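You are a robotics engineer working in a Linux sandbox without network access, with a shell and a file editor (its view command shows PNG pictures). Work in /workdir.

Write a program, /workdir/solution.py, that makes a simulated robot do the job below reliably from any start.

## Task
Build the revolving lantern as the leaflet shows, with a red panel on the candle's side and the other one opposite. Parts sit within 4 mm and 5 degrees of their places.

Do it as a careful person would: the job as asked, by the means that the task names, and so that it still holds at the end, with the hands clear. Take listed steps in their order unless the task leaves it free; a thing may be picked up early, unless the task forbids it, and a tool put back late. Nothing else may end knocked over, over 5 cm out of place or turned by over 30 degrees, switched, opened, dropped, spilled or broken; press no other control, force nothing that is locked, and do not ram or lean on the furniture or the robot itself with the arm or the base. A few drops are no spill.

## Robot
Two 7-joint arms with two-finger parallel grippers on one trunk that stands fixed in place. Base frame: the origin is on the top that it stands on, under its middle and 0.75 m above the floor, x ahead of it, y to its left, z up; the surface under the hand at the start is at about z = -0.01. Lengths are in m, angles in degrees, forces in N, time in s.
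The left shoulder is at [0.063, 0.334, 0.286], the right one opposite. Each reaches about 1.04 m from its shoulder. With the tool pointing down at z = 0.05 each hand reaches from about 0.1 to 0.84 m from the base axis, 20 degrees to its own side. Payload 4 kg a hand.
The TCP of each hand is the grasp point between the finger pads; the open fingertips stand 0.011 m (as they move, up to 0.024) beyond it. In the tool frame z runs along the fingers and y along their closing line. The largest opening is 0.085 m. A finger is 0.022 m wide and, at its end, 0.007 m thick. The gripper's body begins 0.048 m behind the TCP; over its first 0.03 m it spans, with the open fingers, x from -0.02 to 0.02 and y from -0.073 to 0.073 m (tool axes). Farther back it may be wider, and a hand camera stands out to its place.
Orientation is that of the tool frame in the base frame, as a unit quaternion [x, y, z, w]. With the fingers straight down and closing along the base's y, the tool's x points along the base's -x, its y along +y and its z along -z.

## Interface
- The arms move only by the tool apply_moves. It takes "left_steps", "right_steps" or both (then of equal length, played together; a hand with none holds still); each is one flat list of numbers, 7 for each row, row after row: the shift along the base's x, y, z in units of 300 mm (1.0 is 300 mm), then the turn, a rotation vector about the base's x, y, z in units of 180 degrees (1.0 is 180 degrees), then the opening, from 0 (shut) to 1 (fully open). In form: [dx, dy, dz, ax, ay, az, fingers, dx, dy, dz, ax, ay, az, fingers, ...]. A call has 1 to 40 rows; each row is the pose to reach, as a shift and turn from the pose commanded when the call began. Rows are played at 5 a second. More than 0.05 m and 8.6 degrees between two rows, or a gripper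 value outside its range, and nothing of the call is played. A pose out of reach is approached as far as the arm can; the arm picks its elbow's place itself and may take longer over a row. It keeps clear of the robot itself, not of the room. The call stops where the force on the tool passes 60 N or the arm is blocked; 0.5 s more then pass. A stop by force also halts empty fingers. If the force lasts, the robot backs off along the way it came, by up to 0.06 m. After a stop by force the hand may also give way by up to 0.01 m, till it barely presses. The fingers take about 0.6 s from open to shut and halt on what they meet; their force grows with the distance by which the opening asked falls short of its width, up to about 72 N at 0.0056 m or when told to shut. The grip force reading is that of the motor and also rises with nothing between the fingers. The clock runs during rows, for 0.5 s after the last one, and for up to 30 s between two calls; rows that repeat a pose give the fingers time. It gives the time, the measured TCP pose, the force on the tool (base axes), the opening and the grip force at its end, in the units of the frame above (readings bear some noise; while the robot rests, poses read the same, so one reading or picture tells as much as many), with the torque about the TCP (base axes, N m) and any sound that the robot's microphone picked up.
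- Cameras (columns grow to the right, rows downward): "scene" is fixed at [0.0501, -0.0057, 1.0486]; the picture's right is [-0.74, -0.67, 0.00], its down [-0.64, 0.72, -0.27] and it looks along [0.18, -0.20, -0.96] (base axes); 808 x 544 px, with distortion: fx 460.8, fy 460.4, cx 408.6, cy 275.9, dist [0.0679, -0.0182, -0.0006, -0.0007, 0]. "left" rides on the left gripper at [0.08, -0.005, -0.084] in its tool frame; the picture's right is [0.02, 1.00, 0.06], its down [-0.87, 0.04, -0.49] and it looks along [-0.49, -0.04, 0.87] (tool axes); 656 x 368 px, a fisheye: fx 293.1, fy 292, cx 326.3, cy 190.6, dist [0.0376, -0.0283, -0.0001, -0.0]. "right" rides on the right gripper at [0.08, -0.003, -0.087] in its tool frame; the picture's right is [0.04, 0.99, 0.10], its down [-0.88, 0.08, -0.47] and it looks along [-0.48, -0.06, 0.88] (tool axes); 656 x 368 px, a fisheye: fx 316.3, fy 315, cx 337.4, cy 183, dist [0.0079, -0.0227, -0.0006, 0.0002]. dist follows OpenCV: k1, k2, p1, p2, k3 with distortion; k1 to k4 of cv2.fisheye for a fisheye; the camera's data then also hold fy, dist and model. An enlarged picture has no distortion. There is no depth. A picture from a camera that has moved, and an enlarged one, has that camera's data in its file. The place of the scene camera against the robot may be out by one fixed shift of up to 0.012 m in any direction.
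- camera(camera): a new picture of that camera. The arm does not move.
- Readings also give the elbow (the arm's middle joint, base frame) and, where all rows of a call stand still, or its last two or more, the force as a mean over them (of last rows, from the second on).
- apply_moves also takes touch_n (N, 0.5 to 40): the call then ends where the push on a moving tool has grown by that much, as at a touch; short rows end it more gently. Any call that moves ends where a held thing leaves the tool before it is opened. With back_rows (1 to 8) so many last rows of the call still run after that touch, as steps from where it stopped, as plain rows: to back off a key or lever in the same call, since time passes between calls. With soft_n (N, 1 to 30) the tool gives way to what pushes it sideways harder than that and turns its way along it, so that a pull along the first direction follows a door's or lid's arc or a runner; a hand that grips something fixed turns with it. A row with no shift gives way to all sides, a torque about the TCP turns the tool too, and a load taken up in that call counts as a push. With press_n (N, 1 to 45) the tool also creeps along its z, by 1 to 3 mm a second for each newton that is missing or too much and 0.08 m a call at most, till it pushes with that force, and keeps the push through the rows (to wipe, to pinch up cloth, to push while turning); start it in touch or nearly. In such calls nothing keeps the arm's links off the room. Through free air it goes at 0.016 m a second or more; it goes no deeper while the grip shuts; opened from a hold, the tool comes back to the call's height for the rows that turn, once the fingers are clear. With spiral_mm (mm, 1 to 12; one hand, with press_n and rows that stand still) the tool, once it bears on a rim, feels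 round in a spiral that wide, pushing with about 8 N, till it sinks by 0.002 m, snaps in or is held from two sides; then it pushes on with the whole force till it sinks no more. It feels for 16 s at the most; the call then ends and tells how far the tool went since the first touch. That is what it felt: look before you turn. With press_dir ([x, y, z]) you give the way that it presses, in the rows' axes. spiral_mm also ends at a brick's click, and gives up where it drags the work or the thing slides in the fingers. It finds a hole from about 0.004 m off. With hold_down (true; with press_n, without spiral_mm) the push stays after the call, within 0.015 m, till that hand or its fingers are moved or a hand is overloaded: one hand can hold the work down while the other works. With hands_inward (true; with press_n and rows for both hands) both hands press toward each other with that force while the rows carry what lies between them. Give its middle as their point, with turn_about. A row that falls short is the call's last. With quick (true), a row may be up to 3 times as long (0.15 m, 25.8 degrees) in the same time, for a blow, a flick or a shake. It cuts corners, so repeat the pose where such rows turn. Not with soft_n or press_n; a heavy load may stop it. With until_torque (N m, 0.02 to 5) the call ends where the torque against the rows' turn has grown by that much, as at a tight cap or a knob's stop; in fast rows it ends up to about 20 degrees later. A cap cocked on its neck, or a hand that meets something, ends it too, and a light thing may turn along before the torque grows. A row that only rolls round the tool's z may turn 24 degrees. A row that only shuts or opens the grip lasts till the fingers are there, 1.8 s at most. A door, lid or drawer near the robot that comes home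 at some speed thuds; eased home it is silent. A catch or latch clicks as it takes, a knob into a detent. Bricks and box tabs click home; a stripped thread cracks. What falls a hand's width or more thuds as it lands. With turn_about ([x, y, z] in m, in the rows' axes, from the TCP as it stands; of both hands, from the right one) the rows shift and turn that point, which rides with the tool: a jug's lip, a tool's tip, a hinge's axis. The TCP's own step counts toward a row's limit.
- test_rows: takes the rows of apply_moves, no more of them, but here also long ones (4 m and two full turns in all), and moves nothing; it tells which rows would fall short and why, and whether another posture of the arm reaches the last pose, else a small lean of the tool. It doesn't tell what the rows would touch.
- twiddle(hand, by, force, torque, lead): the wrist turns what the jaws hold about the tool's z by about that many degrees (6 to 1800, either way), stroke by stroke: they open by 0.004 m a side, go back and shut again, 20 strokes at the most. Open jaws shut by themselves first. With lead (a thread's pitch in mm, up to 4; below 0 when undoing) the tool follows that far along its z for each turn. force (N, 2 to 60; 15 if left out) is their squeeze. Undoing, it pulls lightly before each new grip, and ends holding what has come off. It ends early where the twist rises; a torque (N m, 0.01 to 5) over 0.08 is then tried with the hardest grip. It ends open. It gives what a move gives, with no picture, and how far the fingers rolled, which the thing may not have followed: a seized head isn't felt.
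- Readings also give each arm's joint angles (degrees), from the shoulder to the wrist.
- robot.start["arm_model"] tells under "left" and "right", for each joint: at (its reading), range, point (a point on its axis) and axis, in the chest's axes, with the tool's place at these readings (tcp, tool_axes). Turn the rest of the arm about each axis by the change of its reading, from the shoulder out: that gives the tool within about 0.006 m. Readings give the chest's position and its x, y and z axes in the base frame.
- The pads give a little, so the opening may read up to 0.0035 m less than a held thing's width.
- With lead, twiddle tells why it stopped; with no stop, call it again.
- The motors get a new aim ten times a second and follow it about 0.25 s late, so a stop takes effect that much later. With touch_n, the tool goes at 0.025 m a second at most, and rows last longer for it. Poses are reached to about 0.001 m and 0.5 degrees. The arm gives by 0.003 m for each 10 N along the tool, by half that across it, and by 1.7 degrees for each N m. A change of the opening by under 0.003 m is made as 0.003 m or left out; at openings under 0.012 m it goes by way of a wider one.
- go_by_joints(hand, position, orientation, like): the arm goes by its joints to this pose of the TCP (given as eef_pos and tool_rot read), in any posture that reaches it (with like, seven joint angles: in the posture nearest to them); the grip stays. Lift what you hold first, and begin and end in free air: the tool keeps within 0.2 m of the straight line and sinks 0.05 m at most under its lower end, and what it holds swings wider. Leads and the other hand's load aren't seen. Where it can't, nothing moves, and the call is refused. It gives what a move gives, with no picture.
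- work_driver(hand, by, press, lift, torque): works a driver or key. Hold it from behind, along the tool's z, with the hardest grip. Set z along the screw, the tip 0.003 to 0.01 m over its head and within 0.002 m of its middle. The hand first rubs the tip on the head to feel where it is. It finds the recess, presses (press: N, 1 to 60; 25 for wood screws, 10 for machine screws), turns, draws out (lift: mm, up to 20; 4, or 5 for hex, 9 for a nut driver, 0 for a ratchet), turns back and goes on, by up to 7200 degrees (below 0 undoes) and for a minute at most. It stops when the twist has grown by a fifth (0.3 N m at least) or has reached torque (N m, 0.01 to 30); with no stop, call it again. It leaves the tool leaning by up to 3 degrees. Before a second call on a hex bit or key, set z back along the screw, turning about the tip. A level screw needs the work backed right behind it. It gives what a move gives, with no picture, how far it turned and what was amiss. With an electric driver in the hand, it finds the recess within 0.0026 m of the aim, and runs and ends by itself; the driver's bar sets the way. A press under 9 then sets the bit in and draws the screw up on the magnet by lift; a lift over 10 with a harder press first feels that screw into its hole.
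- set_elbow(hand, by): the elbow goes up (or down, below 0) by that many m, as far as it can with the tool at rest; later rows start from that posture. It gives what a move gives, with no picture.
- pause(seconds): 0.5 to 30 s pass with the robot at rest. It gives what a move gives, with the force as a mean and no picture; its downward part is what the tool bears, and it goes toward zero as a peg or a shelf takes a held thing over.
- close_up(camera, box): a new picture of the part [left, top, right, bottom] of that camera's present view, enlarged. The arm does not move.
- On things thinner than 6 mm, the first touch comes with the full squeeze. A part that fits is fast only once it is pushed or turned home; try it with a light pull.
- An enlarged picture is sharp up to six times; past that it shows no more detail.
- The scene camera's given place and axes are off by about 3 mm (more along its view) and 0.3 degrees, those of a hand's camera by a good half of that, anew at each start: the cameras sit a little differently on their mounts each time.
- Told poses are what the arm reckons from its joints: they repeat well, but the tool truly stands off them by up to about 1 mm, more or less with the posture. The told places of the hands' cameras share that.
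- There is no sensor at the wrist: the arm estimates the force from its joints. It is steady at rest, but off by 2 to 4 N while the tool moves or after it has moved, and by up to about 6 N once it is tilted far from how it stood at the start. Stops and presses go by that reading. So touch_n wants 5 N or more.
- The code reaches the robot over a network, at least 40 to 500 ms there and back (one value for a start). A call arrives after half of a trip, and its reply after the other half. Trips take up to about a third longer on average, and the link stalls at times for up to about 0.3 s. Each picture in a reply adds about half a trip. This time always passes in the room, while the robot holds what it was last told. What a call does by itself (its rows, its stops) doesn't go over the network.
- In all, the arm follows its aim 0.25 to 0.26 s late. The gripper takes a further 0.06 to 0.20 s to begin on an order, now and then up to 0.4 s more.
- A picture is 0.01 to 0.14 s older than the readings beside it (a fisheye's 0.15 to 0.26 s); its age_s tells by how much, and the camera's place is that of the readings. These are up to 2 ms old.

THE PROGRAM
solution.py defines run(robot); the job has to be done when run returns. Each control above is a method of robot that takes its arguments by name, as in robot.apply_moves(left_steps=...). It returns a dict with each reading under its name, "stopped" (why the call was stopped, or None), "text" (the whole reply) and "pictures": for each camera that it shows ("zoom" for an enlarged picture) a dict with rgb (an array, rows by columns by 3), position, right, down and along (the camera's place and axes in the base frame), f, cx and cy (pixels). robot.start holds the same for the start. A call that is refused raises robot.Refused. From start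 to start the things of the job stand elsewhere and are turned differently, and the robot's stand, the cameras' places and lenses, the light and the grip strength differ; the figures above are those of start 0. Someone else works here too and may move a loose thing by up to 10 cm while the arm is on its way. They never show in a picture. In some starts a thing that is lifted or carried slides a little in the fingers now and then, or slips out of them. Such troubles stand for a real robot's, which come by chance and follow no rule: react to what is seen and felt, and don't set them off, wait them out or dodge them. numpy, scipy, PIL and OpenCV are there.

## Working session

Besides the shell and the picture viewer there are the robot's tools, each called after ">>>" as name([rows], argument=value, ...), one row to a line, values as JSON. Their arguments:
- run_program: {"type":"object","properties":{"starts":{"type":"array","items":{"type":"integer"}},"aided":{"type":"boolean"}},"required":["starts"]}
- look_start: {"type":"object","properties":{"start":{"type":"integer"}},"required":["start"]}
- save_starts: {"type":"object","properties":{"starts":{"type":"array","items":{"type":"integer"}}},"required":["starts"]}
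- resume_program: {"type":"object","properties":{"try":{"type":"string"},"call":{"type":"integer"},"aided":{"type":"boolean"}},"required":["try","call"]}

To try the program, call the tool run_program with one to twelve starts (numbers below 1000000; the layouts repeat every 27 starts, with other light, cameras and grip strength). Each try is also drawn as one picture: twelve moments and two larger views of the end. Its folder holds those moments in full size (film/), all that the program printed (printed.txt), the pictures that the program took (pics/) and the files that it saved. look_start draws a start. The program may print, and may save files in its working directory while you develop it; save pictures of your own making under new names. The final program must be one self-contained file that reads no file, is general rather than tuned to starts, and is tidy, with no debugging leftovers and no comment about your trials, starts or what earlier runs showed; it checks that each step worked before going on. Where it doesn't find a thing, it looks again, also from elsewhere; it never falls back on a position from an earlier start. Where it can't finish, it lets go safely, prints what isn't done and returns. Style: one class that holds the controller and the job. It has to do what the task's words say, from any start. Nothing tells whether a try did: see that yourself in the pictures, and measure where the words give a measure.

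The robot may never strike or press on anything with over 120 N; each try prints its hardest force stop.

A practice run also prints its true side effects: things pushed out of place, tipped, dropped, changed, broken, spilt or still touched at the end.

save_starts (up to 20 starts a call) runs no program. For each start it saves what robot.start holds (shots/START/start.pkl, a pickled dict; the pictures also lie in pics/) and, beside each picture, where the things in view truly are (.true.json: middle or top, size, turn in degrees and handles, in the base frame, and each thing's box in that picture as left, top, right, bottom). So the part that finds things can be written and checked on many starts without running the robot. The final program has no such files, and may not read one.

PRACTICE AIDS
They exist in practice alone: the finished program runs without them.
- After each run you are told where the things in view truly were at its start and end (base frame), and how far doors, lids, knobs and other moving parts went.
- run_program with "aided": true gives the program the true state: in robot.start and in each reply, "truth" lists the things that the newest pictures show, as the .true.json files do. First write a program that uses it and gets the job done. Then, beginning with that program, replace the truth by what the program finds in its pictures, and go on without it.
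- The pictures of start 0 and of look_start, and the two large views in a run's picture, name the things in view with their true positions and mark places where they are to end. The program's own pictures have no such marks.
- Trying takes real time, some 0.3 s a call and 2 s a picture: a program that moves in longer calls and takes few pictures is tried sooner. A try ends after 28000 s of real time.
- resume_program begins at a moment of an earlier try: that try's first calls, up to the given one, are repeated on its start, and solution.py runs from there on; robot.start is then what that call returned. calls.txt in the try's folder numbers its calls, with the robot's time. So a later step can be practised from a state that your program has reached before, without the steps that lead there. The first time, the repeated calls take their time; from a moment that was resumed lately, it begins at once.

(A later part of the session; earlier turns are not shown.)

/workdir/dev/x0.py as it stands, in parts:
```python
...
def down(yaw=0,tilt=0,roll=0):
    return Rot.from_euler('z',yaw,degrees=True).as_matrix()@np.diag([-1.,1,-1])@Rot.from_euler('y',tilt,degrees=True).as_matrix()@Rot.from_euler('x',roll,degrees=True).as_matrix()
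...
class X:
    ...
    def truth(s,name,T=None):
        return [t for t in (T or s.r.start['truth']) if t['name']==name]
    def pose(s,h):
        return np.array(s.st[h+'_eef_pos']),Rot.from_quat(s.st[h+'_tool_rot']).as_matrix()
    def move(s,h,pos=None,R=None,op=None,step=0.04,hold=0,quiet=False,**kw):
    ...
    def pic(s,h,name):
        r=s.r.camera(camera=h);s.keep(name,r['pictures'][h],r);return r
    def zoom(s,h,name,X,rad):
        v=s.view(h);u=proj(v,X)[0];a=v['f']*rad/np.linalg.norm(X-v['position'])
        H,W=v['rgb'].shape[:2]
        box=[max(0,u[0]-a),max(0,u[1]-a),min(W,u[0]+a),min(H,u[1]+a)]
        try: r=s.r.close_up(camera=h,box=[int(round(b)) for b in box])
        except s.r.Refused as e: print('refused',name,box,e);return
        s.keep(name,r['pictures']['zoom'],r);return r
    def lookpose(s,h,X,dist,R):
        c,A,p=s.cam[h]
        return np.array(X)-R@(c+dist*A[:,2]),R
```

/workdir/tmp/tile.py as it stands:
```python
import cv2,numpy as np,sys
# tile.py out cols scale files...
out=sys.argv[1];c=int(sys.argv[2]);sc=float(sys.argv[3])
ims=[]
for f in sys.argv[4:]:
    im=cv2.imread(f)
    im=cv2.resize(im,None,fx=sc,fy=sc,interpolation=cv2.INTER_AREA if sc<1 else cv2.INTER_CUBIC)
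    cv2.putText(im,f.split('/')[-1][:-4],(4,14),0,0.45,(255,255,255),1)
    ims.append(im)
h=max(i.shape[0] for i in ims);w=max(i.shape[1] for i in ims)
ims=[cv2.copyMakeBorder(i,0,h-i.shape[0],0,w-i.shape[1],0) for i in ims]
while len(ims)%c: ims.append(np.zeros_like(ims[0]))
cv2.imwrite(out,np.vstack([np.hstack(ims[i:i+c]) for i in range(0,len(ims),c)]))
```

```bash
cd /workdir; cut -c1-420 runs/004_start1/printed.txt | sed -n '1,40p' | sed "s/'truth'.*//" ; D=runs/004_start1; python3 tmp/tile.py tmp/a.png 3 0.8 $D/crown_full.png $D/crown0.png $D/knob0.png $D/knob3.png $D/base0.png $D/cup0.png $D/cup1.png $D/base3.png $D/cup3.png
```

```text
right t 1.5 at [ 0.4199 -0.3502  0.3001] err [-0.1 -0.2  0.1] [ 0.11 -0.23 -0.  ] None F [2.7, 1.2, 2.4] w 0.0851 0.0 q [-60.2, 31.8, -88.3, 97.6, 32.1, 82.2, 147.6] [] 0.9
time_s: 1.5
left_eef_pos: [0.438, 0.1399, 0.2973]
left_tool_rot: [0.0, 1.0, 0.0, 0.0]
left_force: [-0.3, 0.1, 0.1]
left_wrist_torque: [-0.02, -0.05, 0.03]
left_gripper_width: 0.0851
left_gripper_force: 0.0
left_joint angles: [-1.0, 21.0, -39.2, 87.6, 13.5, 76.3, 140.5]
left_elbow: [0.207, 0.3389, 0.68]
right_eef_pos: [0.4199, -0.3502, 0.3001]
right_tool_rot: [0.0, 1.0, 0.002, 0.003]
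right_force: [2.7, 1.2, 2.4]
right_wrist_torque: [-0.17, 0.43, 0.01]
right_gripper_width: 0.0851
right_gripper_force: 0.0
right_joint angles: [-60.2, 31.8, -88.3, 97.6, 32.1, 82.2, 147.6]
right_elbow: [0.1569, -0.524, 0.647]
right joints allow a turn about the tool's z of: [350.0, -60.0]
chest position: [0.0002, 0.0001, 0.2859]
chest axes: [[1.0, 0.0, 0.0], [0.0, 1.0, 0.0], [0.0, 0.0, 1.0]]
left t 3.8 at [0.4195 0.3001 0.2996] err [-0.5  0.1 -0.4] [ 0.   -0.11  0.  ] None F [-0.5, -1.5, 0.5] w 0.0851 0.1 q [-25.5, 11.0, -36.0, 98.0, 6.7, 73.1, 168.1] [] 1.3
right t 6.0 at [ 0.3506 -0.414   0.1548] err [-1.   0.4  0.4] [ 0.11 -0.11 -0.  ] None F [-0.8, 0.1, 1.3] w 0.0851 0.2 q [-71.9, 39.0, -82.7, 123.7, 46.0, 60.0, 143.9] [] 1.3
right t 7.5 at [ 0.3524 -0.4145  0.154 ] err [ 0.8 -0.1 -0.4] [ 0.11 -0.11 -0.  ] None F [0.3, 0.3, 2.3] w 0.0851 0.1 q [-71.5, 39.2, -82.4, 123.5, 46.2, 60.0, 143.9] [] 1.3
right t 8.8 at [ 0.3516 -0.4148  0.1542] err [ 0.  -0.4 -0.2] [-0.11  0.34 -0.  ] None F [-1.1, 0.9, 1.7] w 0.0851 0.0 q [-71.2, 39.2, -82.1, 123.2, 46.0, 60.5, 143.9] [] 0.7
right t 14.2 at [ 0.3737 -0.4213  0.1548] err [0.1 0.5 0.4] [ 0.02 -0.26  0.1 ] None F [2.2, 2.2, 1.4] w 0.0851 0.0 q [-61.2, 77.9, -114.9, 120.0, 66.6, 104.5, 175.6] [] 1.9
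right t 15.5 at [ 0.3737 -0.4215  0.1548] err [0.1 0.3 0.4] [ 0.11 -0.2   0.  ] None F [2.2, 1.8, 0.8] w 0.0851 0.1 q [-61.2, 77.9, -114.9, 119.9, 66.6, 104.4, 175.6] [] 0.7
right t 16.8 at [ 0.373  -0.423   0.1541] err [-0.6 -1.2 -0.3] [-0.02  0.26  0.  ] None F [1.2, 1.5, 1.4] w 0.0851 0.1 q [-61.1, 77.9, -114.5, 119.7, 66.5, 104.7, 175.8] [] 0.7
right t 19.9 at [ 0.3748 -0.4189  0.1535] err [-12.4  -5.4  -0.9] [ -0.24  -0.1  -33.26] None F [0.1, 0.5, 0.6] w 0.0851 0.1 q [-54.6, 86.9, -124.1, 120.1, 68.5, 117.4, 175.0] [] 1.0
right t 21.2 at [ 0.3744 -0.4178  0.1535] err [-12.8  -4.3  -0.9] [-3.300e-01 -3.000e-02 -3.284e+01] None F [0.0, 0.4, 1.5] w 0.0851 0.0 q [-54.5, 86.8, -124.1, 120.2, 68.4, 117.4, 175.3] [] 0.7
right t 22.4 at [ 0.3741 -0.4169  0.1537] err [-13.1  -3.4  -0.7] [-3.300e-01 -3.000e-02 -3.284e+01] None F [-0.2, -1.0, 1.0] w 0.0851 0.0 q [-54.4, 86.7, -124.1, 120.3, 68.3, 117.3, 175.1] [] 0.7
right t 26.9 at [ 0.4016 -0.4149  0.1524] err [ 0.6 -0.5  0.6] [0.04 0.04 0.23] None F [0.8, -0.8, 1.7] w 0.0851 0.1 q [-51.9, 65.5, -87.9, 97.9, 51.9, 99.1, 135.4] [] 1.6
right t 28.3 at [ 0.401  -0.4145  0.151 ] err [ 0.  -0.1 -0.8] [ 0.19 -0.08  0.43] None F [0.8, 1.0, 1.6] w 0.0851 0.0 q [-52.0, 65.7, -87.9, 98.2, 52.1, 98.9, 135.4] [] 0.7
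right t 29.5 at [ 0.4007 -0.4144  0.1519] err [-0.3 -0.   0.1] [-0.25 -0.3  -0.07] None F [1.0, 0.6, 1.3] w 0.0851 0.2 q [-52.0, 65.3, -87.8, 98.4, 52.0, 98.8, 134.7] [] 1.0
right t 33.4 at [ 0.4194 -0.3499  0.3006] err [-0.6  0.1  0.6] [-0.    0.46 -0.23] None F [0.6, -0.4, 0.5] w 0.0851 0.0 q [-55.2, 48.3, -105.1, 97.0, 46.1, 96.7, 129.7] [] 1.3
{'stopped': None, 'text': 'every row is in reach', 'every row is in reach': '', 
{'stopped': None, 'text': 'right hand would fall short: row 1 (row 1: joint 4 at its end (1 is at the shoulder); short by 0.11 m and 0.0 degrees; no clear posture reaches the last pose from here; it does with the tool turned by [21.0, 21.0, 0.0] degrees about the base axes)', 'right hand would fall short': 'row 1 (row 1: joint 4 at its end (1 is at the shoulder); short by 0.11 m and 0.0 degrees; no clear posture reac
{'stopped': None, 'text': 'every row is in reach', 'every row is in reach': '', 
{'stopped': None, 'text': 'right hand would fall short: row 1 (row 1: joint 6, 7 at its end (1 is at the shoulder); short by 0.002 m and 25.0 degrees; another posture of the arm reaches the last pose)', 'right hand would fall short': 'row 1 (row 1: joint 6, 7 at its end (1 is at the shoulder); short by 0.002 m and 25.0 degrees; another posture of the arm reaches the last pose)', 
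right t 38.3 at [ 0.3504 -0.0997  0.3002] err [0.4 0.3 0.2] [ 0.11  0.11 -0.11] None F [-1.0, -1.4, 1.7] w 0.0851 0.0 q [-16.0, 36.0, -90.4, 95.7, 36.0, 85.5, 102.2] [] 1.4
```

View /workdir/tmp/a.png

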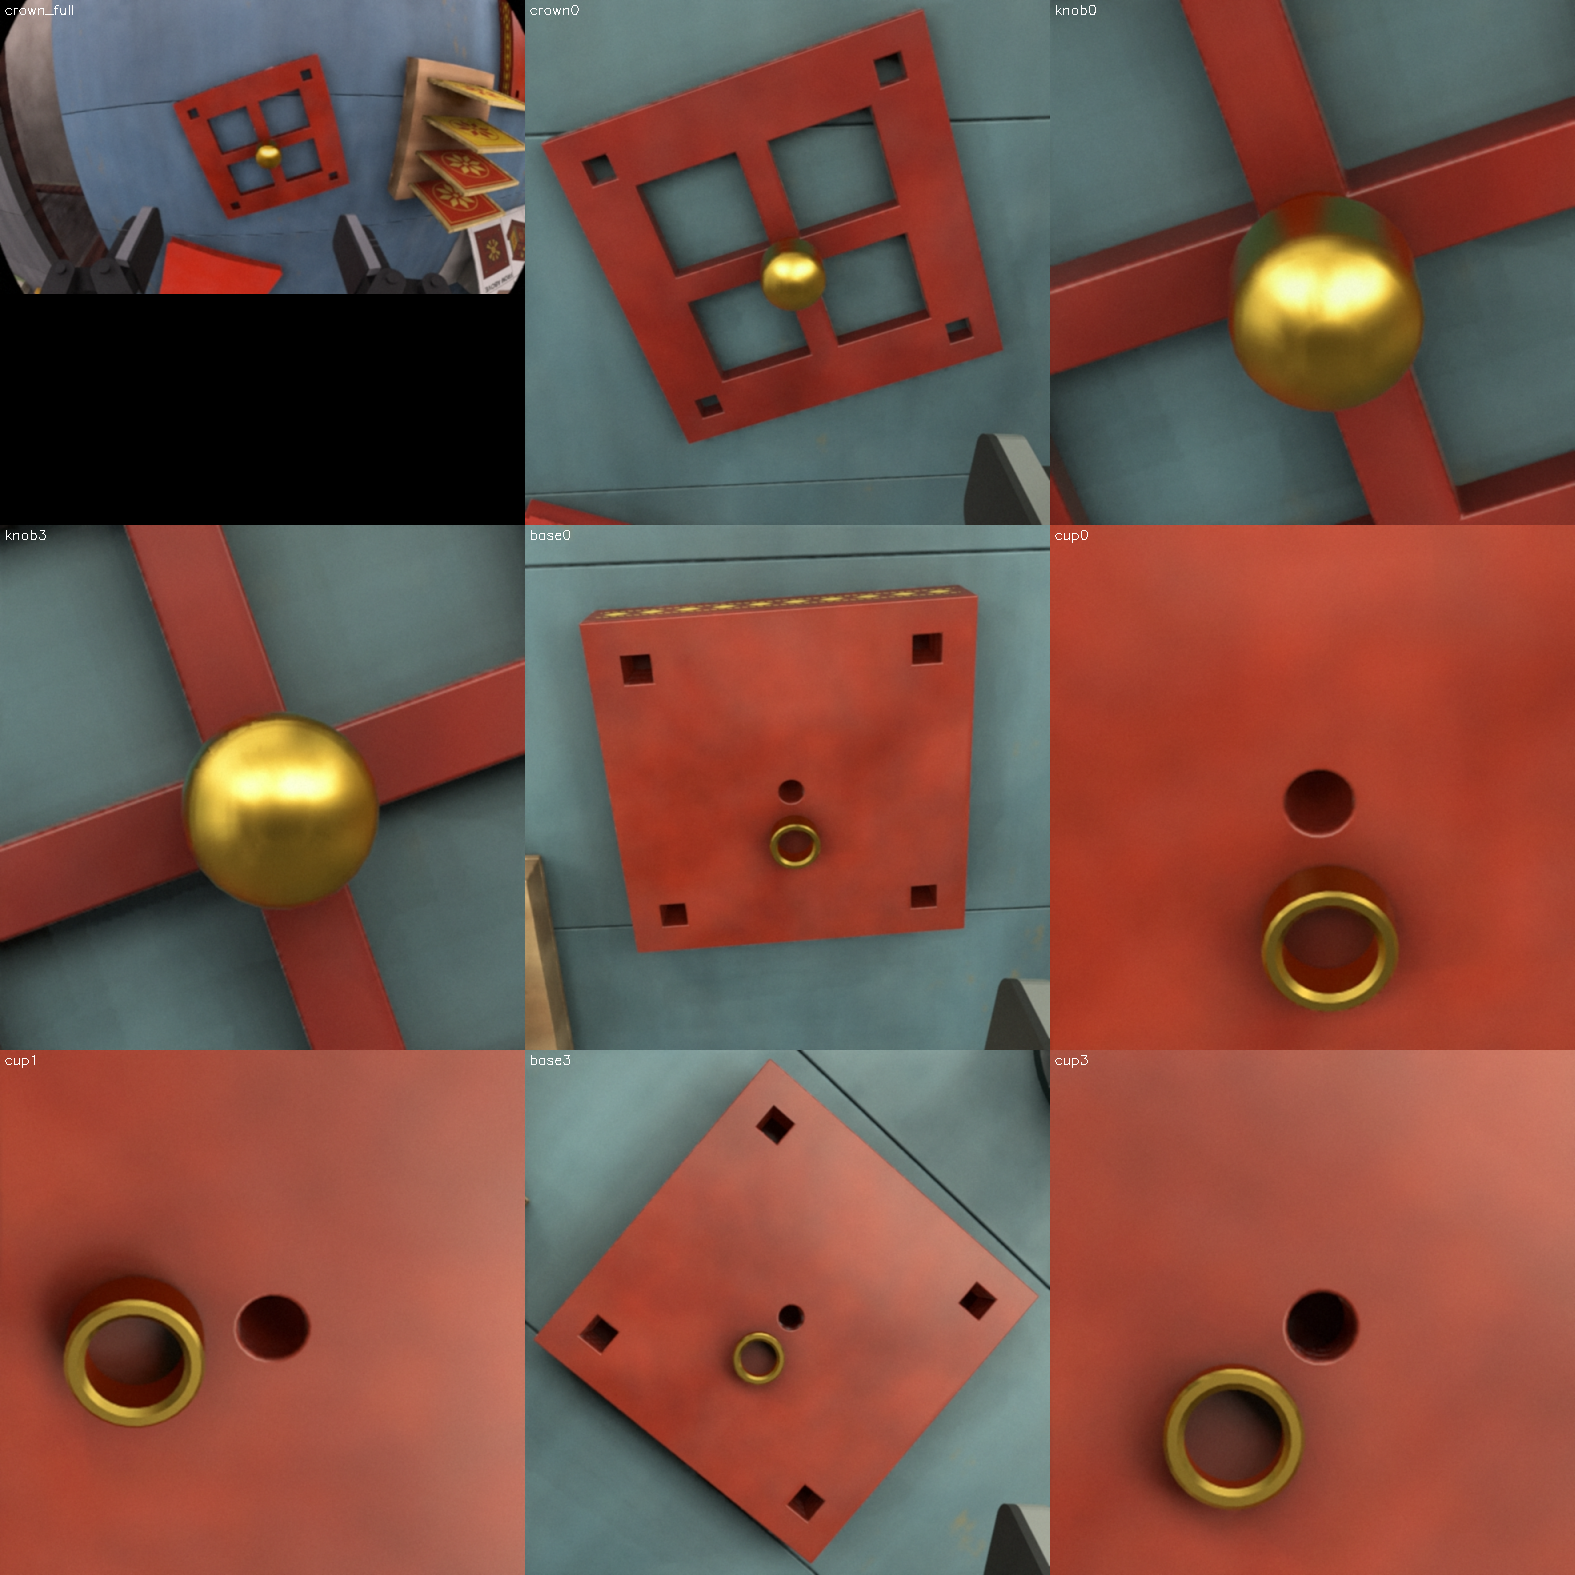

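```bash
cd /workdir && python3 - <<'E'
import pickle,numpy as np
from scipy.spatial.transform import Rotation as Rot
np.set_printoptions(precision=4,suppress=True,linewidth=160)
for s in (0,5):
  d=pickle.load(open(f'shots/{s}/start.pkl','rb'))
  for h in('left','right'):
    m=d['arm_model'][h]
    R=np.eye(3);t=np.zeros(3);P=[];A=[]
    for q,p,a in zip(m['at'],m['point'],m['axis']):
        p=np.array(p);a=np.array(a)
        P.append(R@p+t);A.append(R@a)
        E=Rot.from_rotvec(a*np.radians(-q)).as_matrix()
        t=t+R@(p-E@p);R=R@E
    print(s,h);print(np.c_[P,A]);print(R@m['tcp']+t,(R@np.array(m['tool_axes']).T).T.ravel())
L=pickle.load(open('runs/004_start1/log.pkl','rb'))
for k in ('crown_full','crown0','knob0'): print(k,{a:b for a,b in L[k].items() if a not in('truth','left','right_')})
E
cat dev/x0.py > solution.py; cat >> solution.py <<'E'
def run(robot):
    x=X(robot)
    x.move('right',[0.42,-0.2,0.3])
    def raw(d,n=1):
        r=robot.apply_moves(right_steps=[*(np.array(d)/300),0,0,0,1]*n);x.st.update(r)
        print('raw',d,n,r['time_s'],np.round((np.array(r['right_eef_pos'])-[0.42,-0.2,0.3])*1000,1),r['right_tool_rot'],r['right_force'])
    for i in range(3): raw([0,0,0])
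    raw([0,0,0],10)
    for i in range(8): raw([0.3,0,0])
    for i in range(8): raw([-0.3,0,0],4)
    for i in range(4): raw([0,0,-3],1)
    for i in range(4): raw([0,0,3],8)
    x.move('left',[0.36,0.25,0.3])
    def show(name,t,gz,yaw,pts):
        c=np.array(t['centre']);top=t['foot_top_z'][1]
        R=down(yaw)
        x.move('left',[c[0],c[1],0.3],R,op=0.04)
        x.move('left',[c[0],c[1],top+0.04],R)
        x.zoom('left',name+'_above',np.array([c[0],c[1],top-0.01]),0.03)
        x.move('left',[c[0],c[1],top-gz],R,step=0.01)
        x.move('left',op=0,hold=3)
        x.move('left',[c[0],c[1],0.33],R,step=0.02)
        x.pic('left',name+'_inhand')
        x.move('left',[0.33,0.2,0.33],down(0))
        for i,(dz,rad) in enumerate(pts):
            P=np.array([0.33,0.2,0.33+gz-dz])
            x.zoom('right',f'{name}_side{i}',P,rad)
            x.zoom('left',f'{name}_own{i}',P,rad)
        x.move('left',[c[0],c[1],0.33],R)
        x.move('left',[c[0],c[1],top-gz+0.035],R)
        x.move('left',[c[0],c[1],top-gz-0.002],R,step=0.003,touch_n=6)
        x.move('left',op=0.04,hold=3)
        x.move('left',[c[0],c[1],0.3],R)
    # right camera looks sideways at the left hand
    R=down(90,-62)@Rot.from_euler('z',0,degrees=True).as_matrix()
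    p,R=x.lookpose('right',[0.33,0.2,0.25],0.28,R)
    print(p,R)
    r=robot.go_by_joints(hand='right',position=list(p),orientation=list(Rot.from_matrix(R).as_quat()));x.st.update(r);print(r['text'])
    t=x.truth('lantern post')[1];show('post',t,0.012,t['yaw']+180,[(0.075,0.085),(0.01,0.025),(0.135,0.02)])
    t=x.truth('fish drum')[0];show('drum',t,-0.010,0,[(0.025,0.045)])
    t=x.truth('spindle')[0];show('spindle',t,0.038,-86,[(0.05,0.055),(0.075,0.025)])
E
```

```text
0 left
[[ 0.06    0.33   -0.1283  0.      0.     -1.    ]
 [ 0.06    0.3354  0.      0.0001  1.      0.    ]
 [ 0.06    0.3417  0.2104 -0.      0.      1.    ]
 [ 0.06    0.3354  0.4207  0.0001  1.     -0.    ]
 [ 0.0599  0.329   0.6292  0.      0.      1.    ]
 [ 0.06    0.3289  0.7351  0.0001  1.     -0.0001]
 [ 0.06    0.3287  0.9025  0.0002  0.0001  1.    ]]
[0.0601 0.3286 1.0446] [-1.      0.0001  0.0002 -0.0001 -1.      0.0001  0.0002  0.0001  1.    ]
0 right
[[ 0.06   -0.33   -0.1283  0.      0.      1.    ]
 [ 0.06   -0.3354  0.     -0.      1.      0.    ]
 [ 0.06   -0.3418  0.2104  0.0001  0.     -1.    ]
 [ 0.0599 -0.3354  0.4208 -0.      1.     -0.    ]
 [ 0.0598 -0.329   0.6292  0.0001 -0.     -1.    ]
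 [ 0.0599 -0.3288  0.7352  0.      1.      0.    ]
 [ 0.0598 -0.3287  0.9026  0.0001  0.     -1.    ]]
[ 0.0598 -0.3287  1.0447] [-1.      0.0001 -0.0001 -0.0001 -1.     -0.     -0.0001 -0.      1.    ]
5 left
[[ 0.06    0.33   -0.1283  0.      0.     -1.    ]
 [ 0.06    0.3354  0.     -0.0001  1.      0.    ]
 [ 0.06    0.3418  0.2104 -0.0001 -0.      1.    ]
 [ 0.06    0.3354  0.4208  0.      1.      0.    ]
 [ 0.06    0.329   0.6292 -0.0001  0.      1.    ]
 [ 0.06    0.3289  0.7352  0.0001  1.      0.0001]
 [ 0.06    0.3286  0.9026 -0.0001 -0.      1.    ]]
[0.0599 0.3286 1.0447] [-1.      0.0002 -0.0001 -0.0002 -1.     -0.     -0.0001 -0.      1.    ]
5 right
[[ 0.06   -0.33   -0.1283  0.      0.      1.    ]
 [ 0.06   -0.3353  0.     -0.      1.      0.    ]
 [ 0.06   -0.3417  0.2104 -0.     -0.     -1.    ]
 [ 0.06   -0.3354  0.4208  0.      1.      0.    ]
 [ 0.06   -0.329   0.6292  0.     -0.     -1.    ]
 [ 0.0599 -0.3288  0.7352  0.0001  1.      0.    ]
 [ 0.0599 -0.3286  0.9027 -0.     -0.0001 -1.    ]]
[ 0.0599 -0.3286  1.0447] [-1.      0.0002  0.     -0.0002 -1.      0.0001  0.      0.0001  1.    ]
crown_full {'position': array([ 0.2702, -0.4148,  0.2423]), 'right': array([-0.0658,  0.9972,  0.0371]), 'down': array([0.917 , 0.0457, 0.3963]), 'along': array([ 0.3935,  0.0601, -0.9173]), 'f': 330.7, 'cx': 332.4, 'cy': 185.6, 'fy': 329.4, 'dist': array([-0.0129, -0.0254,  0.0033,  0.0007]), 'model': 'fisheye', 'age_s': 0.19}
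crown0 {'position': array([ 0.2702, -0.4148,  0.2423]), 'right': array([-0.0658,  0.9972,  0.037 ]), 'down': array([0.917 , 0.0458, 0.3963]), 'along': array([ 0.3935,  0.0601, -0.9174]), 'f': 822.6, 'cx': 326.0, 'cy': 323.6, 'age_s': 0.194}
knob0 {'position': array([ 0.2702, -0.4148,  0.2423]), 'right': array([-0.0658,  0.9972,  0.0371]), 'down': array([0.917 , 0.0457, 0.3963]), 'along': array([ 0.3935,  0.0601, -0.9174]), 'f': 2447.2, 'cx': 319.1, 'cy': 321.3, 'age_s': 0.205}
```

>>> run_program(starts=[1], aided=true)

```text
start 1: the program ran to its end; ended at 159 s after 82 calls; force stops 0; side effects: none; picture: runs/005_start1/film.png
truly, at the start (base frame, m): lantern base middle [0.205, -0.021, 0.012], turned 97.0 degrees; lantern post middle [0.229, 0.381, 0.072], turned 97.0 degrees; lantern post middle [0.241, 0.183, 0.072], turned -176.0 degrees; lantern post middle [0.235, 0.282, 0.072], turned 90.0 degrees; lantern post middle [0.238, 0.233, 0.072], turned -87.0 degrees; spindle middle [0.232, 0.332, 0.045], turned -8.0 degrees; short candle middle [0.155, 0.249, 0.009], turned -16.0 degrees; fish drum middle [0.355, 0.216, 0.02], turned 6.0 degrees; red panel middle [0.397, -0.187, 0.051], turned -86.0 degrees; yellow panel middle [0.318, -0.193, 0.051], turned 94.0 degrees; yellow panel middle [0.279, -0.196, 0.051], turned -86.0 degrees; red panel middle [0.358, -0.19, 0.051], turned 94.0 degrees; lantern crown middle [0.369, -0.399, 0.013], turned 112.0 degrees; leaflet middle [0.574, 0.152, 0.123], turned -86.0 degrees; panel rack middle [0.338, -0.192, 0.005], turned -86.0 degrees; stack of craft paper middle [0.631, -0.473, -0.001], turned -107.0 degrees
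truly, at the end (base frame, m): lantern base middle [0.205, -0.021, 0.012], turned 97.0 degrees; lantern post middle [0.226, 0.381, 0.072], turned 96.0 degrees; lantern post middle [0.24, 0.183, 0.072], turned -176.0 degrees; lantern post middle [0.233, 0.282, 0.072], turned 90.0 degrees; lantern post middle [0.236, 0.232, 0.072], turned -86.0 degrees; spindle middle [0.229, 0.331, 0.045], turned -7.0 degrees; short candle middle [0.155, 0.249, 0.009], turned -16.0 degrees; fish drum middle [0.354, 0.216, 0.02], turned 7.0 degrees; red panel middle [0.397, -0.187, 0.051], turned -86.0 degrees; yellow panel middle [0.318, -0.193, 0.051], turned 94.0 degrees; yellow panel middle [0.279, -0.196, 0.051], turned -86.0 degrees; red panel middle [0.358, -0.19, 0.051], turned 94.0 degrees; lantern crown middle [0.369, -0.399, 0.013], turned 112.0 degrees; post rack middle [0.233, 0.282, 0.007], turned -86.0 degrees; leaflet middle [0.574, 0.152, 0.123], turned -86.0 degrees; panel rack middle [0.338, -0.192, 0.005], turned -86.0 degrees
-0.   -0.34 -0.  ] stopped in row 13 (left hand): the force on the tool changed by as much as was asked; the commanded pose now lies on the row's line, as far along as the tool got F [-0.1, -0.5, 3.1] w 0.0136 78.7 q [-0.7, 31.6, -28.9, 129.2, 35.0, 26.4, 123.4] [] 3.4
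left t 122.9 at [0.3551 0.2157 0.0567] err [ 0.1 -0.1  0. ] [0. 0. 0.] None F [0.0, -0.6, 2.8] w 0.0399 0.1 q [-0.6, 31.6, -28.9, 129.2, 35.0, 26.4, 123.4] [] 1.6
left t 125.3 at [0.3549 0.2165 0.3005] err [-0.1  0.5  0.5] [-0.11 -0.    0.34] None F [0.8, -0.5, -0.8] w 0.0399 0.1 q [-25.8, 5.3, -50.1, 104.4, 4.1, 72.2, 154.3] [] 1.8
left t 129.6 at [0.2325 0.3328 0.2989] err [ 0.5  0.8 -1.1] [-0.24 -0.09 -0.03] None F [1.1, -1.8, 0.9] w 0.0399 0.2 q [-56.5, 57.6, -142.4, 121.6, 32.7, 106.6, 175.3] [] 2.3
left t 131.8 at [0.2319 0.3307 0.1376] err [-0.1 -1.3  7.6] [ 0.4   0.1  -0.03] None F [-0.9, 0.5, 2.0] w 0.0399 0.0 q [-52.5, 64.6, -120.1, 145.1, 51.6, 85.1, 168.3] [] 1.7
left t 133.9 at [0.2325 0.3315 0.137 ] err [ 0.5 -0.5 85. ] [ 0.4   0.1  -0.03] None F [-0.7, 0.2, 2.1] w 0.0399 0.1 q [-55.1, 61.6, -117.5, 145.1, 52.1, 81.4, 172.0] [] 0.9
left t 136.2 at [0.2326 0.3314 0.137 ] err [ 0.1 -0.1  0. ] [-0.08 -0.08 -0.  ] None F [-0.7, 0.3, 2.1] w 0.0 62.8 q [-55.1, 61.7, -117.6, 145.1, 52.1, 81.4, 172.0] [] 1.2
left t 139.2 at [0.2317 0.3322 0.3306] err [-0.3  0.2  0.6] [ 0.   -0.    0.13] None F [0.9, 0.5, -2.1] w 0.0 63.3 q [-53.2, 56.9, -145.7, 116.4, 30.7, 112.2, 172.1] [] 1.8
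left t 143.3 at [0.3307 0.1993 0.3302] err [ 0.7 -0.7  0.2] [ 0.   -0.11  0.  ] None F [-0.3, 1.3, 0.7] w 0.0 62.9 q [-47.0, 25.9, -101.7, 101.7, 25.6, 84.5, 121.5] [] 2.1
left t 150.0 at [0.2319 0.333  0.329 ] err [-0.1  1.  -1. ] [ 0.24  0.09 -0.19] None F [0.7, -0.6, 0.7] w 0.0 62.8 q [-53.5, 56.9, -145.3, 116.6, 30.7, 112.0, 172.9] [] 2.1
left t 152.8 at [0.2324 0.3319 0.1362] err [ 0.4 -0.1 49.2] [ 0.07  0.25 -0.11] None F [-0.4, -0.4, 1.8] w 0.0 62.5 q [-57.3, 59.3, -115.5, 145.0, 52.3, 78.3, 175.4] [] 2.1
left t 154.4 at [0.2345 0.332  0.1344] err [ 2.5  0.  84.4] [0.07 0.25 0.46] None F [-1.3, -0.8, 2.4] w 0.0 63.4 q [-57.1, 59.6, -114.9, 144.9, 52.9, 78.2, 175.0] [] 1.0
left t 156.7 at [0.2345 0.3321 0.1345] err [0.  0.1 0.1] [0. 0. 0.] None F [-1.4, -0.7, 2.2] w 0.0399 0.1 q [-57.1, 59.6, -114.9, 145.0, 52.9, 78.2, 175.0] [] 1.2
left t 158.8 at [0.232  0.3326 0.2999] err [ 0.   0.6 -0.1] [-0.16 -0.01 -0.11] None F [0.2, -0.3, -0.8] w 0.0399 0.0 q [-56.4, 57.6, -142.5, 121.5, 32.5, 106.7, 175.4] [] 1.1
```

```bash
cd /workdir && D=runs/005_start1; grep raw $D/printed.txt; grep '^left t' $D/printed.txt | sed -n '2,22p' | sed 's/stopped in row.*got/STOP/; s/ q .*//' ; python3 tmp/tile.py tmp/a.png 3 0.8 $D/post_above.png $D/post_inhand.png $D/post_side0.png $D/post_side1.png $D/post_side2.png $D/post_own0.png $D/post_own2.png $D/drum_side0.png $D/drum_own0.png
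```

```text
raw [0, 0, 0] 1 2.8 [-0.2  0.2  0.2] [0.0, 1.0, 0.001, 0.001] [0.8, -0.8, 2.1]
raw [0, 0, 0] 1 4.0 [-0.2  0.2  0.2] [0.0, 1.0, 0.001, 0.001] [1.1, -0.8, 1.9]
raw [0, 0, 0] 1 5.3 [-0.2  0.2  0.2] [0.0, 1.0, 0.001, 0.001] [0.9, -0.7, 2.0]
raw [0, 0, 0] 10 8.3 [-0.2  0.2  0.2] [0.0, 1.0, 0.001, 0.001] [1.0, -0.6, 1.9]
raw [0.3, 0, 0] 1 9.6 [-0.2  0.2  0.2] [0.0, 1.0, 0.001, 0.001] [1.0, -0.8, 2.1]
raw [0.3, 0, 0] 1 10.9 [-0.2  0.2  0.2] [0.0, 1.0, 0.001, 0.001] [1.1, -0.7, 1.9]
raw [0.3, 0, 0] 1 12.3 [0.8 0.6 0.1] [0.001, 1.0, 0.001, 0.001] [0.0, -0.2, 2.4]
raw [0.3, 0, 0] 1 13.6 [0.8 0.6 0.2] [0.0, 1.0, 0.001, 0.001] [-0.2, 0.0, 2.5]
raw [0.3, 0, 0] 1 14.8 [ 1.2 -0.4  0.2] [0.0, 1.0, 0.001, 0.001] [0.9, 0.5, 1.3]
raw [0.3, 0, 0] 1 16.1 [ 1.8 -0.1  0. ] [0.001, 1.0, 0.001, 0.001] [0.2, 1.5, 0.1]
raw [0.3, 0, 0] 1 17.4 [ 1.8 -0.1  0.1] [0.0, 1.0, 0.001, 0.001] [0.2, 1.4, 0.1]
raw [0.3, 0, 0] 1 18.6 [ 1.8 -0.1  0.1] [0.0, 1.0, 0.001, 0.001] [0.3, 1.5, 0.2]
raw [-0.3, 0, 0] 4 20.6 [ 1.8 -0.1  0.1] [0.001, 1.0, 0.001, 0.001] [0.2, 1.3, -0.1]
raw [-0.3, 0, 0] 4 22.5 [ 1.8 -0.1  0.1] [0.0, 1.0, 0.001, 0.001] [0.1, 1.4, 0.1]
raw [-0.3, 0, 0] 4 24.5 [ 1.8 -0.1  0.1] [0.0, 1.0, 0.001, 0.001] [0.1, 1.4, 0.1]
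raw [-0.3, 0, 0] 4 26.3 [ 1.1 -0.2  0. ] [0.001, 1.0, 0.001, 0.001] [0.2, 0.5, 1.1]
raw [-0.3, 0, 0] 4 28.3 [ 1.1 -0.2 -0.1] [0.0, 1.0, 0.001, 0.001] [0.1, 0.6, 0.9]
raw [-0.3, 0, 0] 4 30.3 [0.8 0.5 0. ] [0.0, 1.0, 0.001, 0.001] [0.6, 0.1, -0.1]
raw [-0.3, 0, 0] 4 32.1 [-0.2  0.1  0. ] [0.0, 1.0, 0.001, 0.001] [0.6, 0.0, 0.9]
raw [-0.3, 0, 0] 4 33.9 [-0.2  0.   0. ] [0.0, 1.0, 0.001, 0.001] [0.5, -0.1, 0.7]
raw [0, 0, -3] 1 35.2 [ 0.1  0.5 -2.9] [0.0, 1.0, 0.001, 0.001] [1.6, 1.4, 1.7]
raw [0, 0, -3] 1 36.5 [-0.2  0.2 -5.9] [0.0, 1.0, 0.001, 0.001] [0.7, 1.1, 2.5]
raw [0, 0, -3] 1 37.7 [-0.4  0.2 -9.3] [0.0, 1.0, 0.0, 0.001] [0.5, 0.4, 2.4]
raw [0, 0, -3] 1 39.0 [ -0.1   0.  -11.9] [0.001, 1.0, 0.001, 0.001] [-0.7, -0.2, 2.2]
raw [0, 0, 3] 8 41.7 [-0.4 -0.1 -9.4] [0.0, 1.0, 0.001, 0.001] [0.4, 1.0, 0.1]
raw [0, 0, 3] 8 44.3 [-0.2  0.  -6. ] [0.0, 1.0, 0.001, 0.001] [-2.7, -0.6, 0.3]
raw [0, 0, 3] 8 46.9 [-0.2 -0.2 -2.8] [0.0, 1.0, 0.001, 0.001] [0.0, 1.5, -0.4]
raw [0, 0, 3] 8 49.6 [-0.4 -0.3  0.2] [0.0, 1.0, 0.001, 0.001] [0.3, 2.7, -1.4]
left t 63.4 at [0.2405 0.1833 0.2996] err [-0.5  0.3 -0.4] [ 0.23  0.12 -0.22] None F [0.5, -0.1, 0.2] w 0.0399 0.0
left t 65.0 at [0.2409 0.1832 0.1853] err [-0.1  0.2  0.3] [ 0.   -0.    0.13] None F [0.4, 1.2, 2.3] w 0.0399 0.0
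left t 68.2 at [0.2418 0.1827 0.1328] err [ 0.8 -0.3 -0.2] [-0.11 -0.12  0.24] None F [-0.6, 0.1, 1.9] w 0.0399 0.1
left t 70.5 at [0.2418 0.1828 0.1331] err [0.  0.1 0.3] [ 0.   -0.11 -0.11] None F [-0.6, 0.6, 2.1] w 0.0178 78.2
left t 73.8 at [0.2407 0.1826 0.3307] err [-0.3 -0.4  0.7] [-0.58  0.09  0.13] None F [0.2, -0.9, -4.4] w 0.0178 78.2
left t 77.1 at [0.3296 0.2004 0.3301] err [-0.4  0.4  0.1] [ 0.34 -0.11 -0.11] None F [-0.5, -0.5, -3.3] w 0.0178 78.4
left t 84.5 at [0.242  0.183  0.3292] err [ 1.   0.  -0.8] [-0.01  0.23 -0.33] None F [-0.2, -0.1, -3.0] w 0.0178 78.2
left t 86.6 at [0.2413 0.1829 0.1673] err [ 0.3 -0.1 -0.7] [ 0.12 -0.23  0.24] None F [-0.1, 0.3, 0.1] w 0.0178 78.9
left t 90.4 at [0.2401 0.1832 0.1365] err [-0.9  0.2  5.5] [ 0.58 -0.09  0.36] STOP F [0.4, -0.6, 0.1] w 0.0178 78.5
left t 92.8 at [0.2402 0.183  0.1366] err [ 0.1 -0.2  0.1] [-0.56 -0.25 -0.12] None F [-0.6, -0.3, 1.9] w 0.0403 0.0
left t 94.8 at [0.241  0.1831 0.3001] err [0.  0.1 0.1] [-0.    0.11 -0.45] None F [0.5, -0.3, 0.0] w 0.0403 0.0
left t 97.3 at [0.3543 0.2157 0.2996] err [-0.7 -0.3 -0.4] [-0.11  0.34  0.46] None F [-0.5, -0.5, 1.4] w 0.0403 0.0
left t 99.5 at [0.3548 0.2162 0.0876] err [-0.2  0.2  0.6] [0.11 0.23 0.11] None F [0.5, 0.4, 1.8] w 0.0403 0.2
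left t 103.0 at [0.3567 0.2158 0.0571] err [ 1.7 -0.2  0.1] [ 0.11  0.   -0.46] None F [0.5, -0.3, 0.6] w 0.0403 0.1
left t 105.3 at [0.3563 0.2157 0.0569] err [-0.4 -0.1 -0.2] [ 0.23 -0.34  0.11] None F [0.6, 0.4, 0.8] w 0.0136 78.4
left t 109.1 at [0.3546 0.2164 0.3306] err [-0.4  0.4  0.6] [-0.23  0.23  0.  ] None F [0.5, 0.7, -0.9] w 0.0136 78.7
left t 111.2 at [0.3298 0.1994 0.3288] err [-0.2 -0.6 -1.2] [-0.11 -0.34 -0.  ] None F [0.8, -0.6, 0.7] w 0.0136 78.7
left t 114.3 at [0.356  0.2166 0.33  ] err [1.  0.6 0. ] [ 0.34  0.23 -0.11] None F [-1.1, -0.8, 0.6] w 0.0136 78.6
left t 116.6 at [0.3541 0.2158 0.0926] err [-0.9 -0.2  0.6] [-0.23  0.11 -0.11] None F [-0.5, -0.2, 0.8] w 0.0136 78.7
left t 120.5 at [0.355  0.2158 0.0567] err [ 0.  -0.2  1.7] [-0.   -0.34 -0.  ] STOP F [-0.1, -0.5, 3.1] w 0.0136 78.7
left t 122.9 at [0.3551 0.2157 0.0567] err [ 0.1 -0.1  0. ] [0. 0. 0.] None F [0.0, -0.6, 2.8] w 0.0399 0.1
```

View /workdir/tmp/a.png

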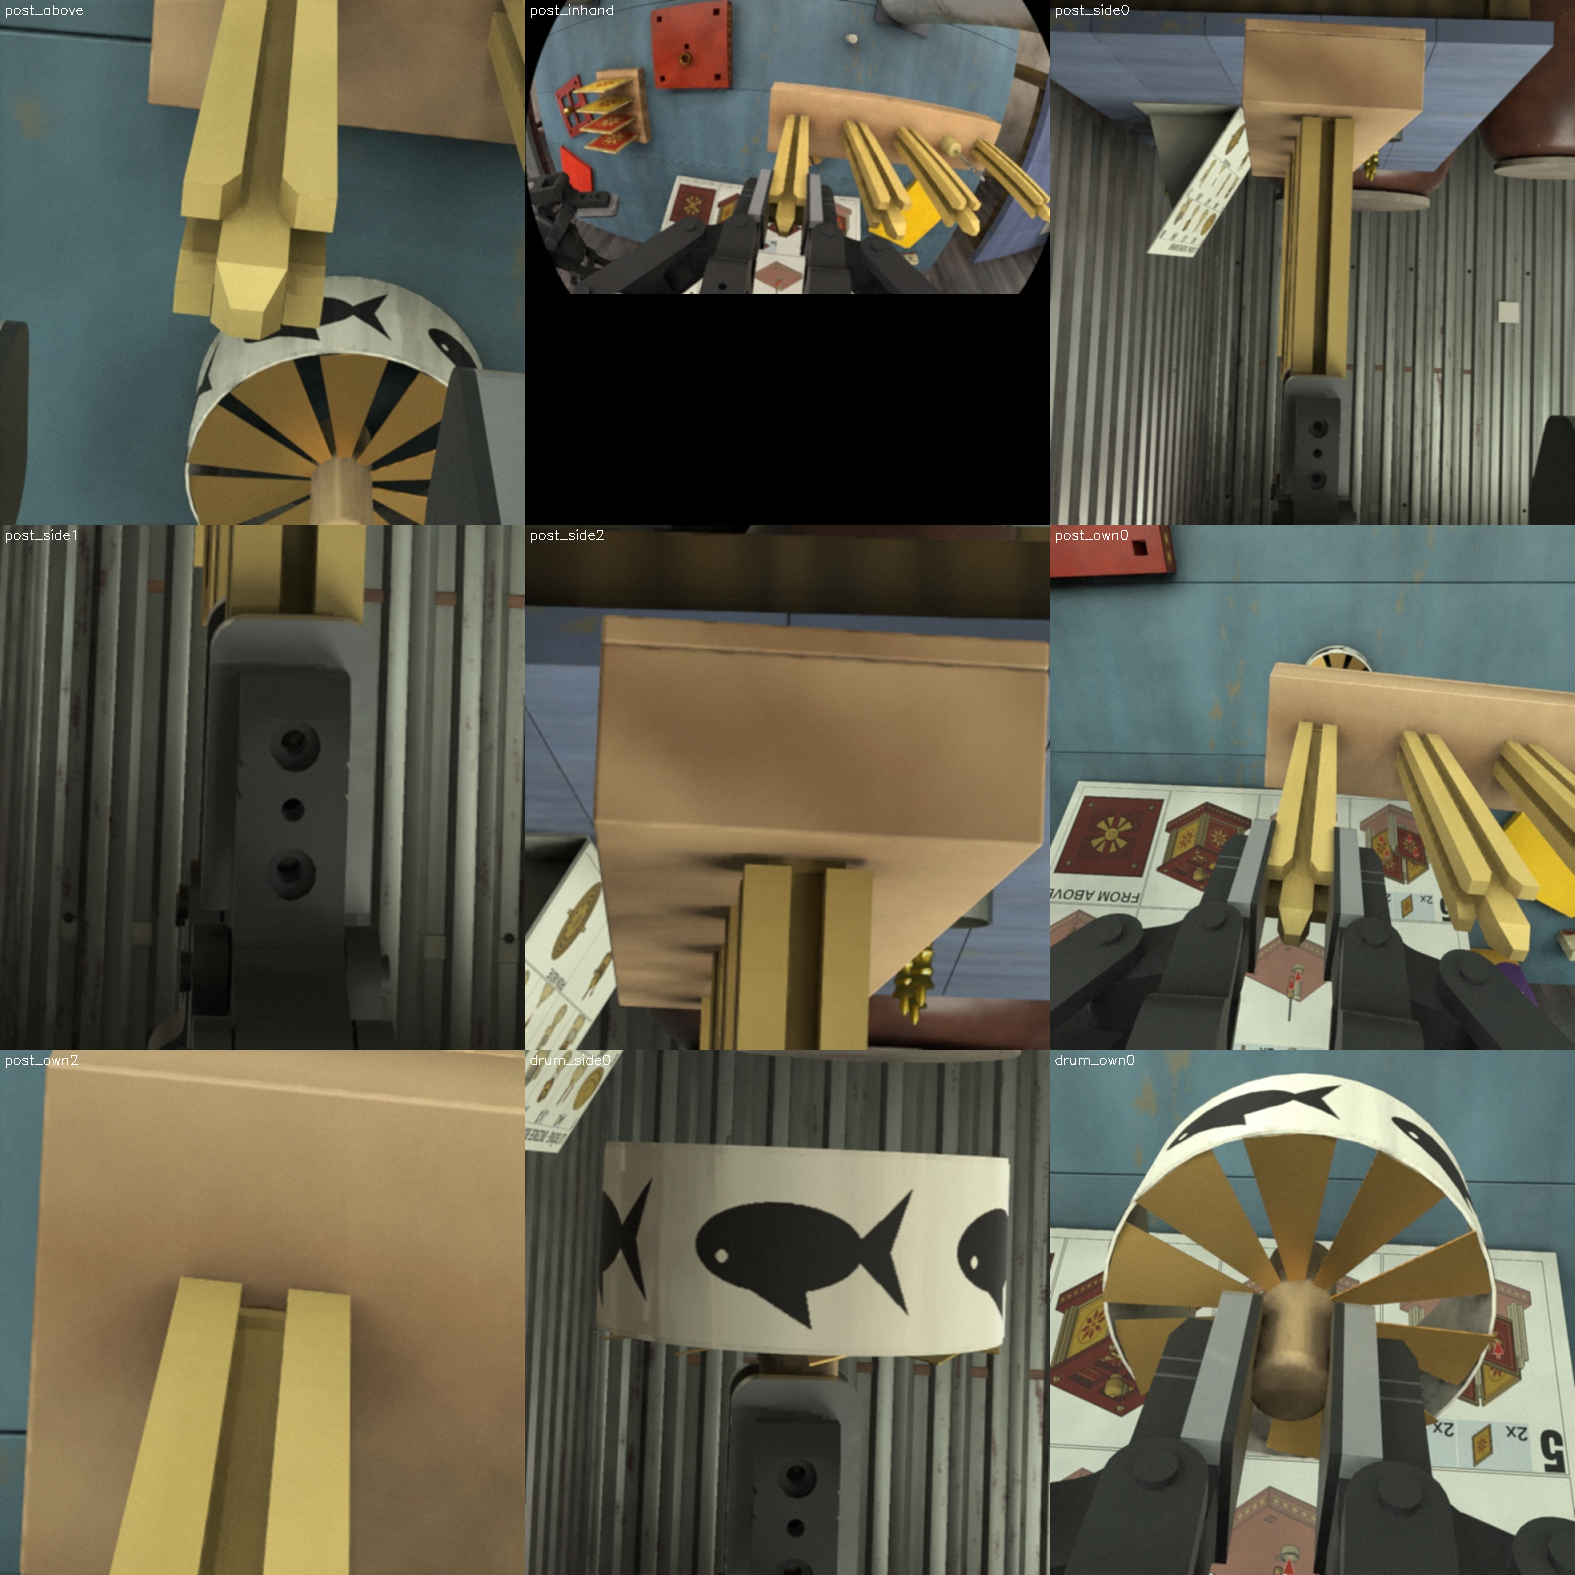

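```bash
cd /workdir && cat > dev/ik0.py <<'E'
SIGN={'left':np.array([-1,1,1,1,1,1,1.]),'right':np.array([1,1,-1,1,-1,1,-1.])}
SIDE={'left':1,'right':-1}
def rz(a): c,s=np.cos(a),np.sin(a);return np.array([[c,-s,0],[s,c,0],[0,0,1.]])
def ry(a): c,s=np.cos(a),np.sin(a);return np.array([[c,0,s],[0,1.,0],[-s,0,c]])
def ik(h,p,R,sw=0):
    L1,L2,L3=0.4208,0.3144,0.3095;sd=SIDE[h]
    W0=np.array(p)-L3*R[:,2]-[0.06,0.33*sd,0.2857];W=W0
    for it in range(3):
        d=np.linalg.norm(W);u=W/d
        a4=np.arccos(np.clip((d*d-L1*L1-L2*L2)/(2*L1*L2),-1,1))
        n=np.cross([0,0,1],u);n/=np.linalg.norm(n);n=Rot.from_rotvec(u*sw).apply(n)
        e=Rot.from_rotvec(-n*np.arctan2(L2*np.sin(a4),L1+L2*np.cos(a4))).apply(u)
        R3=np.c_[np.cross(n,e),n,e]
        a1,a2,a3=Rot.from_matrix(R3).as_euler('ZYZ')
        if abs(a3)>2.6: a1,a2,a3=a1-np.pi*np.sign(a1),-a2,a3-np.pi*np.sign(a3)
        W=W0-sd*(0.0118*rz(a1)[:,1]-0.0131*n)
    a5,a6,a7=Rot.from_matrix((R3@ry(a4)).T@R@rz(np.pi)).as_euler('ZYZ')
    return np.degrees([a1,a2,a3,a4,a5,a6,a7])*SIGN[h]
def goj(x,h,p,R,sw=0):
    q=ik(h,p,R,sw);t0=x.st['time_s'];w0=time.time()
    r=x.r.go_by_joints(hand=h,position=[float(v) for v in p],orientation=[float(v) for v in Rot.from_matrix(R).as_quat()],like=[float(v) for v in q]);x.st.update(r)
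    print('goj',h,np.round(q,1),r[h+'_joint angles'],np.round((r[h+'_eef_pos']-np.array(p))*1000,1),r['stopped'],round(r['time_s']-t0,1),round(time.time()-w0,1))
E
cat dev/x0.py dev/ik0.py > solution.py; cat >> solution.py <<'E'
def run(robot):
    x=X(robot)
    R=down(90,-62)
    p,R=x.lookpose('right',[0.33,0.2,0.3],0.3,R)
    goj(x,'left',[0.33,0.2,0.33],down(90))
    goj(x,'right',p,R,0.3)
    def raw(d,n=1,h='left',**kw):
        r=robot.apply_moves(**{h+'_steps':[v for i in range(1,n+1) for v in (*(np.array(d)/300*i/n),0,0,0,x.op[h])]},**kw);x.st.update(r)
        print('raw',d,n,r[h+'_eef_pos'],r[h+'_tool_rot'],r[h+'_force'],r[h+'_wrist_torque'])
    for yaw in (90,180):
        goj(x,'left',[0.33,0.2,0.25],down(yaw))
        for op in (0.085,0.03,0.0):
            x.move('left',op=op,hold=3,quiet=True)
            x.zoom('right',f'grip{yaw}_{int(op*1000)}',np.array([0.33,0.2,0.33]),0.13)
    def show(name,t,gz,yaw,pts,w,under=False):
        c=np.array(t['centre']);top=t['foot_top_z'][1]
        R=down(yaw)
        x.move('left',op=0.04,hold=2,quiet=True)
        goj(x,'left',[c[0],c[1],0.26],R)
        x.move('left',[c[0],c[1],top+0.04],R)
        x.zoom('left',name+'_above',np.array([c[0],c[1],top-0.03]),0.05)
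        x.move('left',[c[0],c[1],top-gz],R,step=0.01,touch_n=8)
        x.move('left',op=w,hold=3)
        for i in range(8):
            raw([0,0,2],2)
        r=x.zoom('left',name+'_pulled',np.array([c[0],c[1],0.03]),0.06)
        print([(u['name'],u['centre'],u['tilt']) for u in r['truth'] if 'post' in u['name']])
        x.move('left',[c[0],c[1],0.33],R,step=0.02)
        for j,(yw,tl) in enumerate([(90,0),(140,0),(90,-50)]):
            Rs=down(yw,tl)
            goj(x,'left',[0.33,0.2-(0.17 if tl else 0)+0.1*(tl!=0),0.36],Rs)
            tp,_=x.pose('left')
            for i,(dz,rad) in enumerate(pts):
                P=tp+Rs[:,2]*(dz-gz)
                x.zoom('right',f'{name}_side{j}{i}',P,rad)
                if j==0: x.zoom('left',f'{name}_own{i}',P,rad)
        goj(x,'left',[c[0],c[1],0.35],R)
        x.move('left',[c[0],c[1],top-gz+0.035],R)
        x.move('left',[c[0],c[1],top-gz-0.002],R,step=0.003,touch_n=6)
        x.move('left',op=0.04,hold=3)
        x.move('left',[c[0],c[1],0.3],R)
    t=x.truth('lantern post')[3];show('post',t,0.012,t['yaw'],[(0.075,0.085),(0.015,0.025),(0.14,0.025)],0.015)
    t=x.truth('spindle')[0];show('spindle',t,-0.006,110,[(0.05,0.055),(0.075,0.03)],0)
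    t=x.truth('fish drum')[0];show('drum',t,-0.010,110,[(0.03,0.05)],0.011)
E
```

```text
(no output)
```

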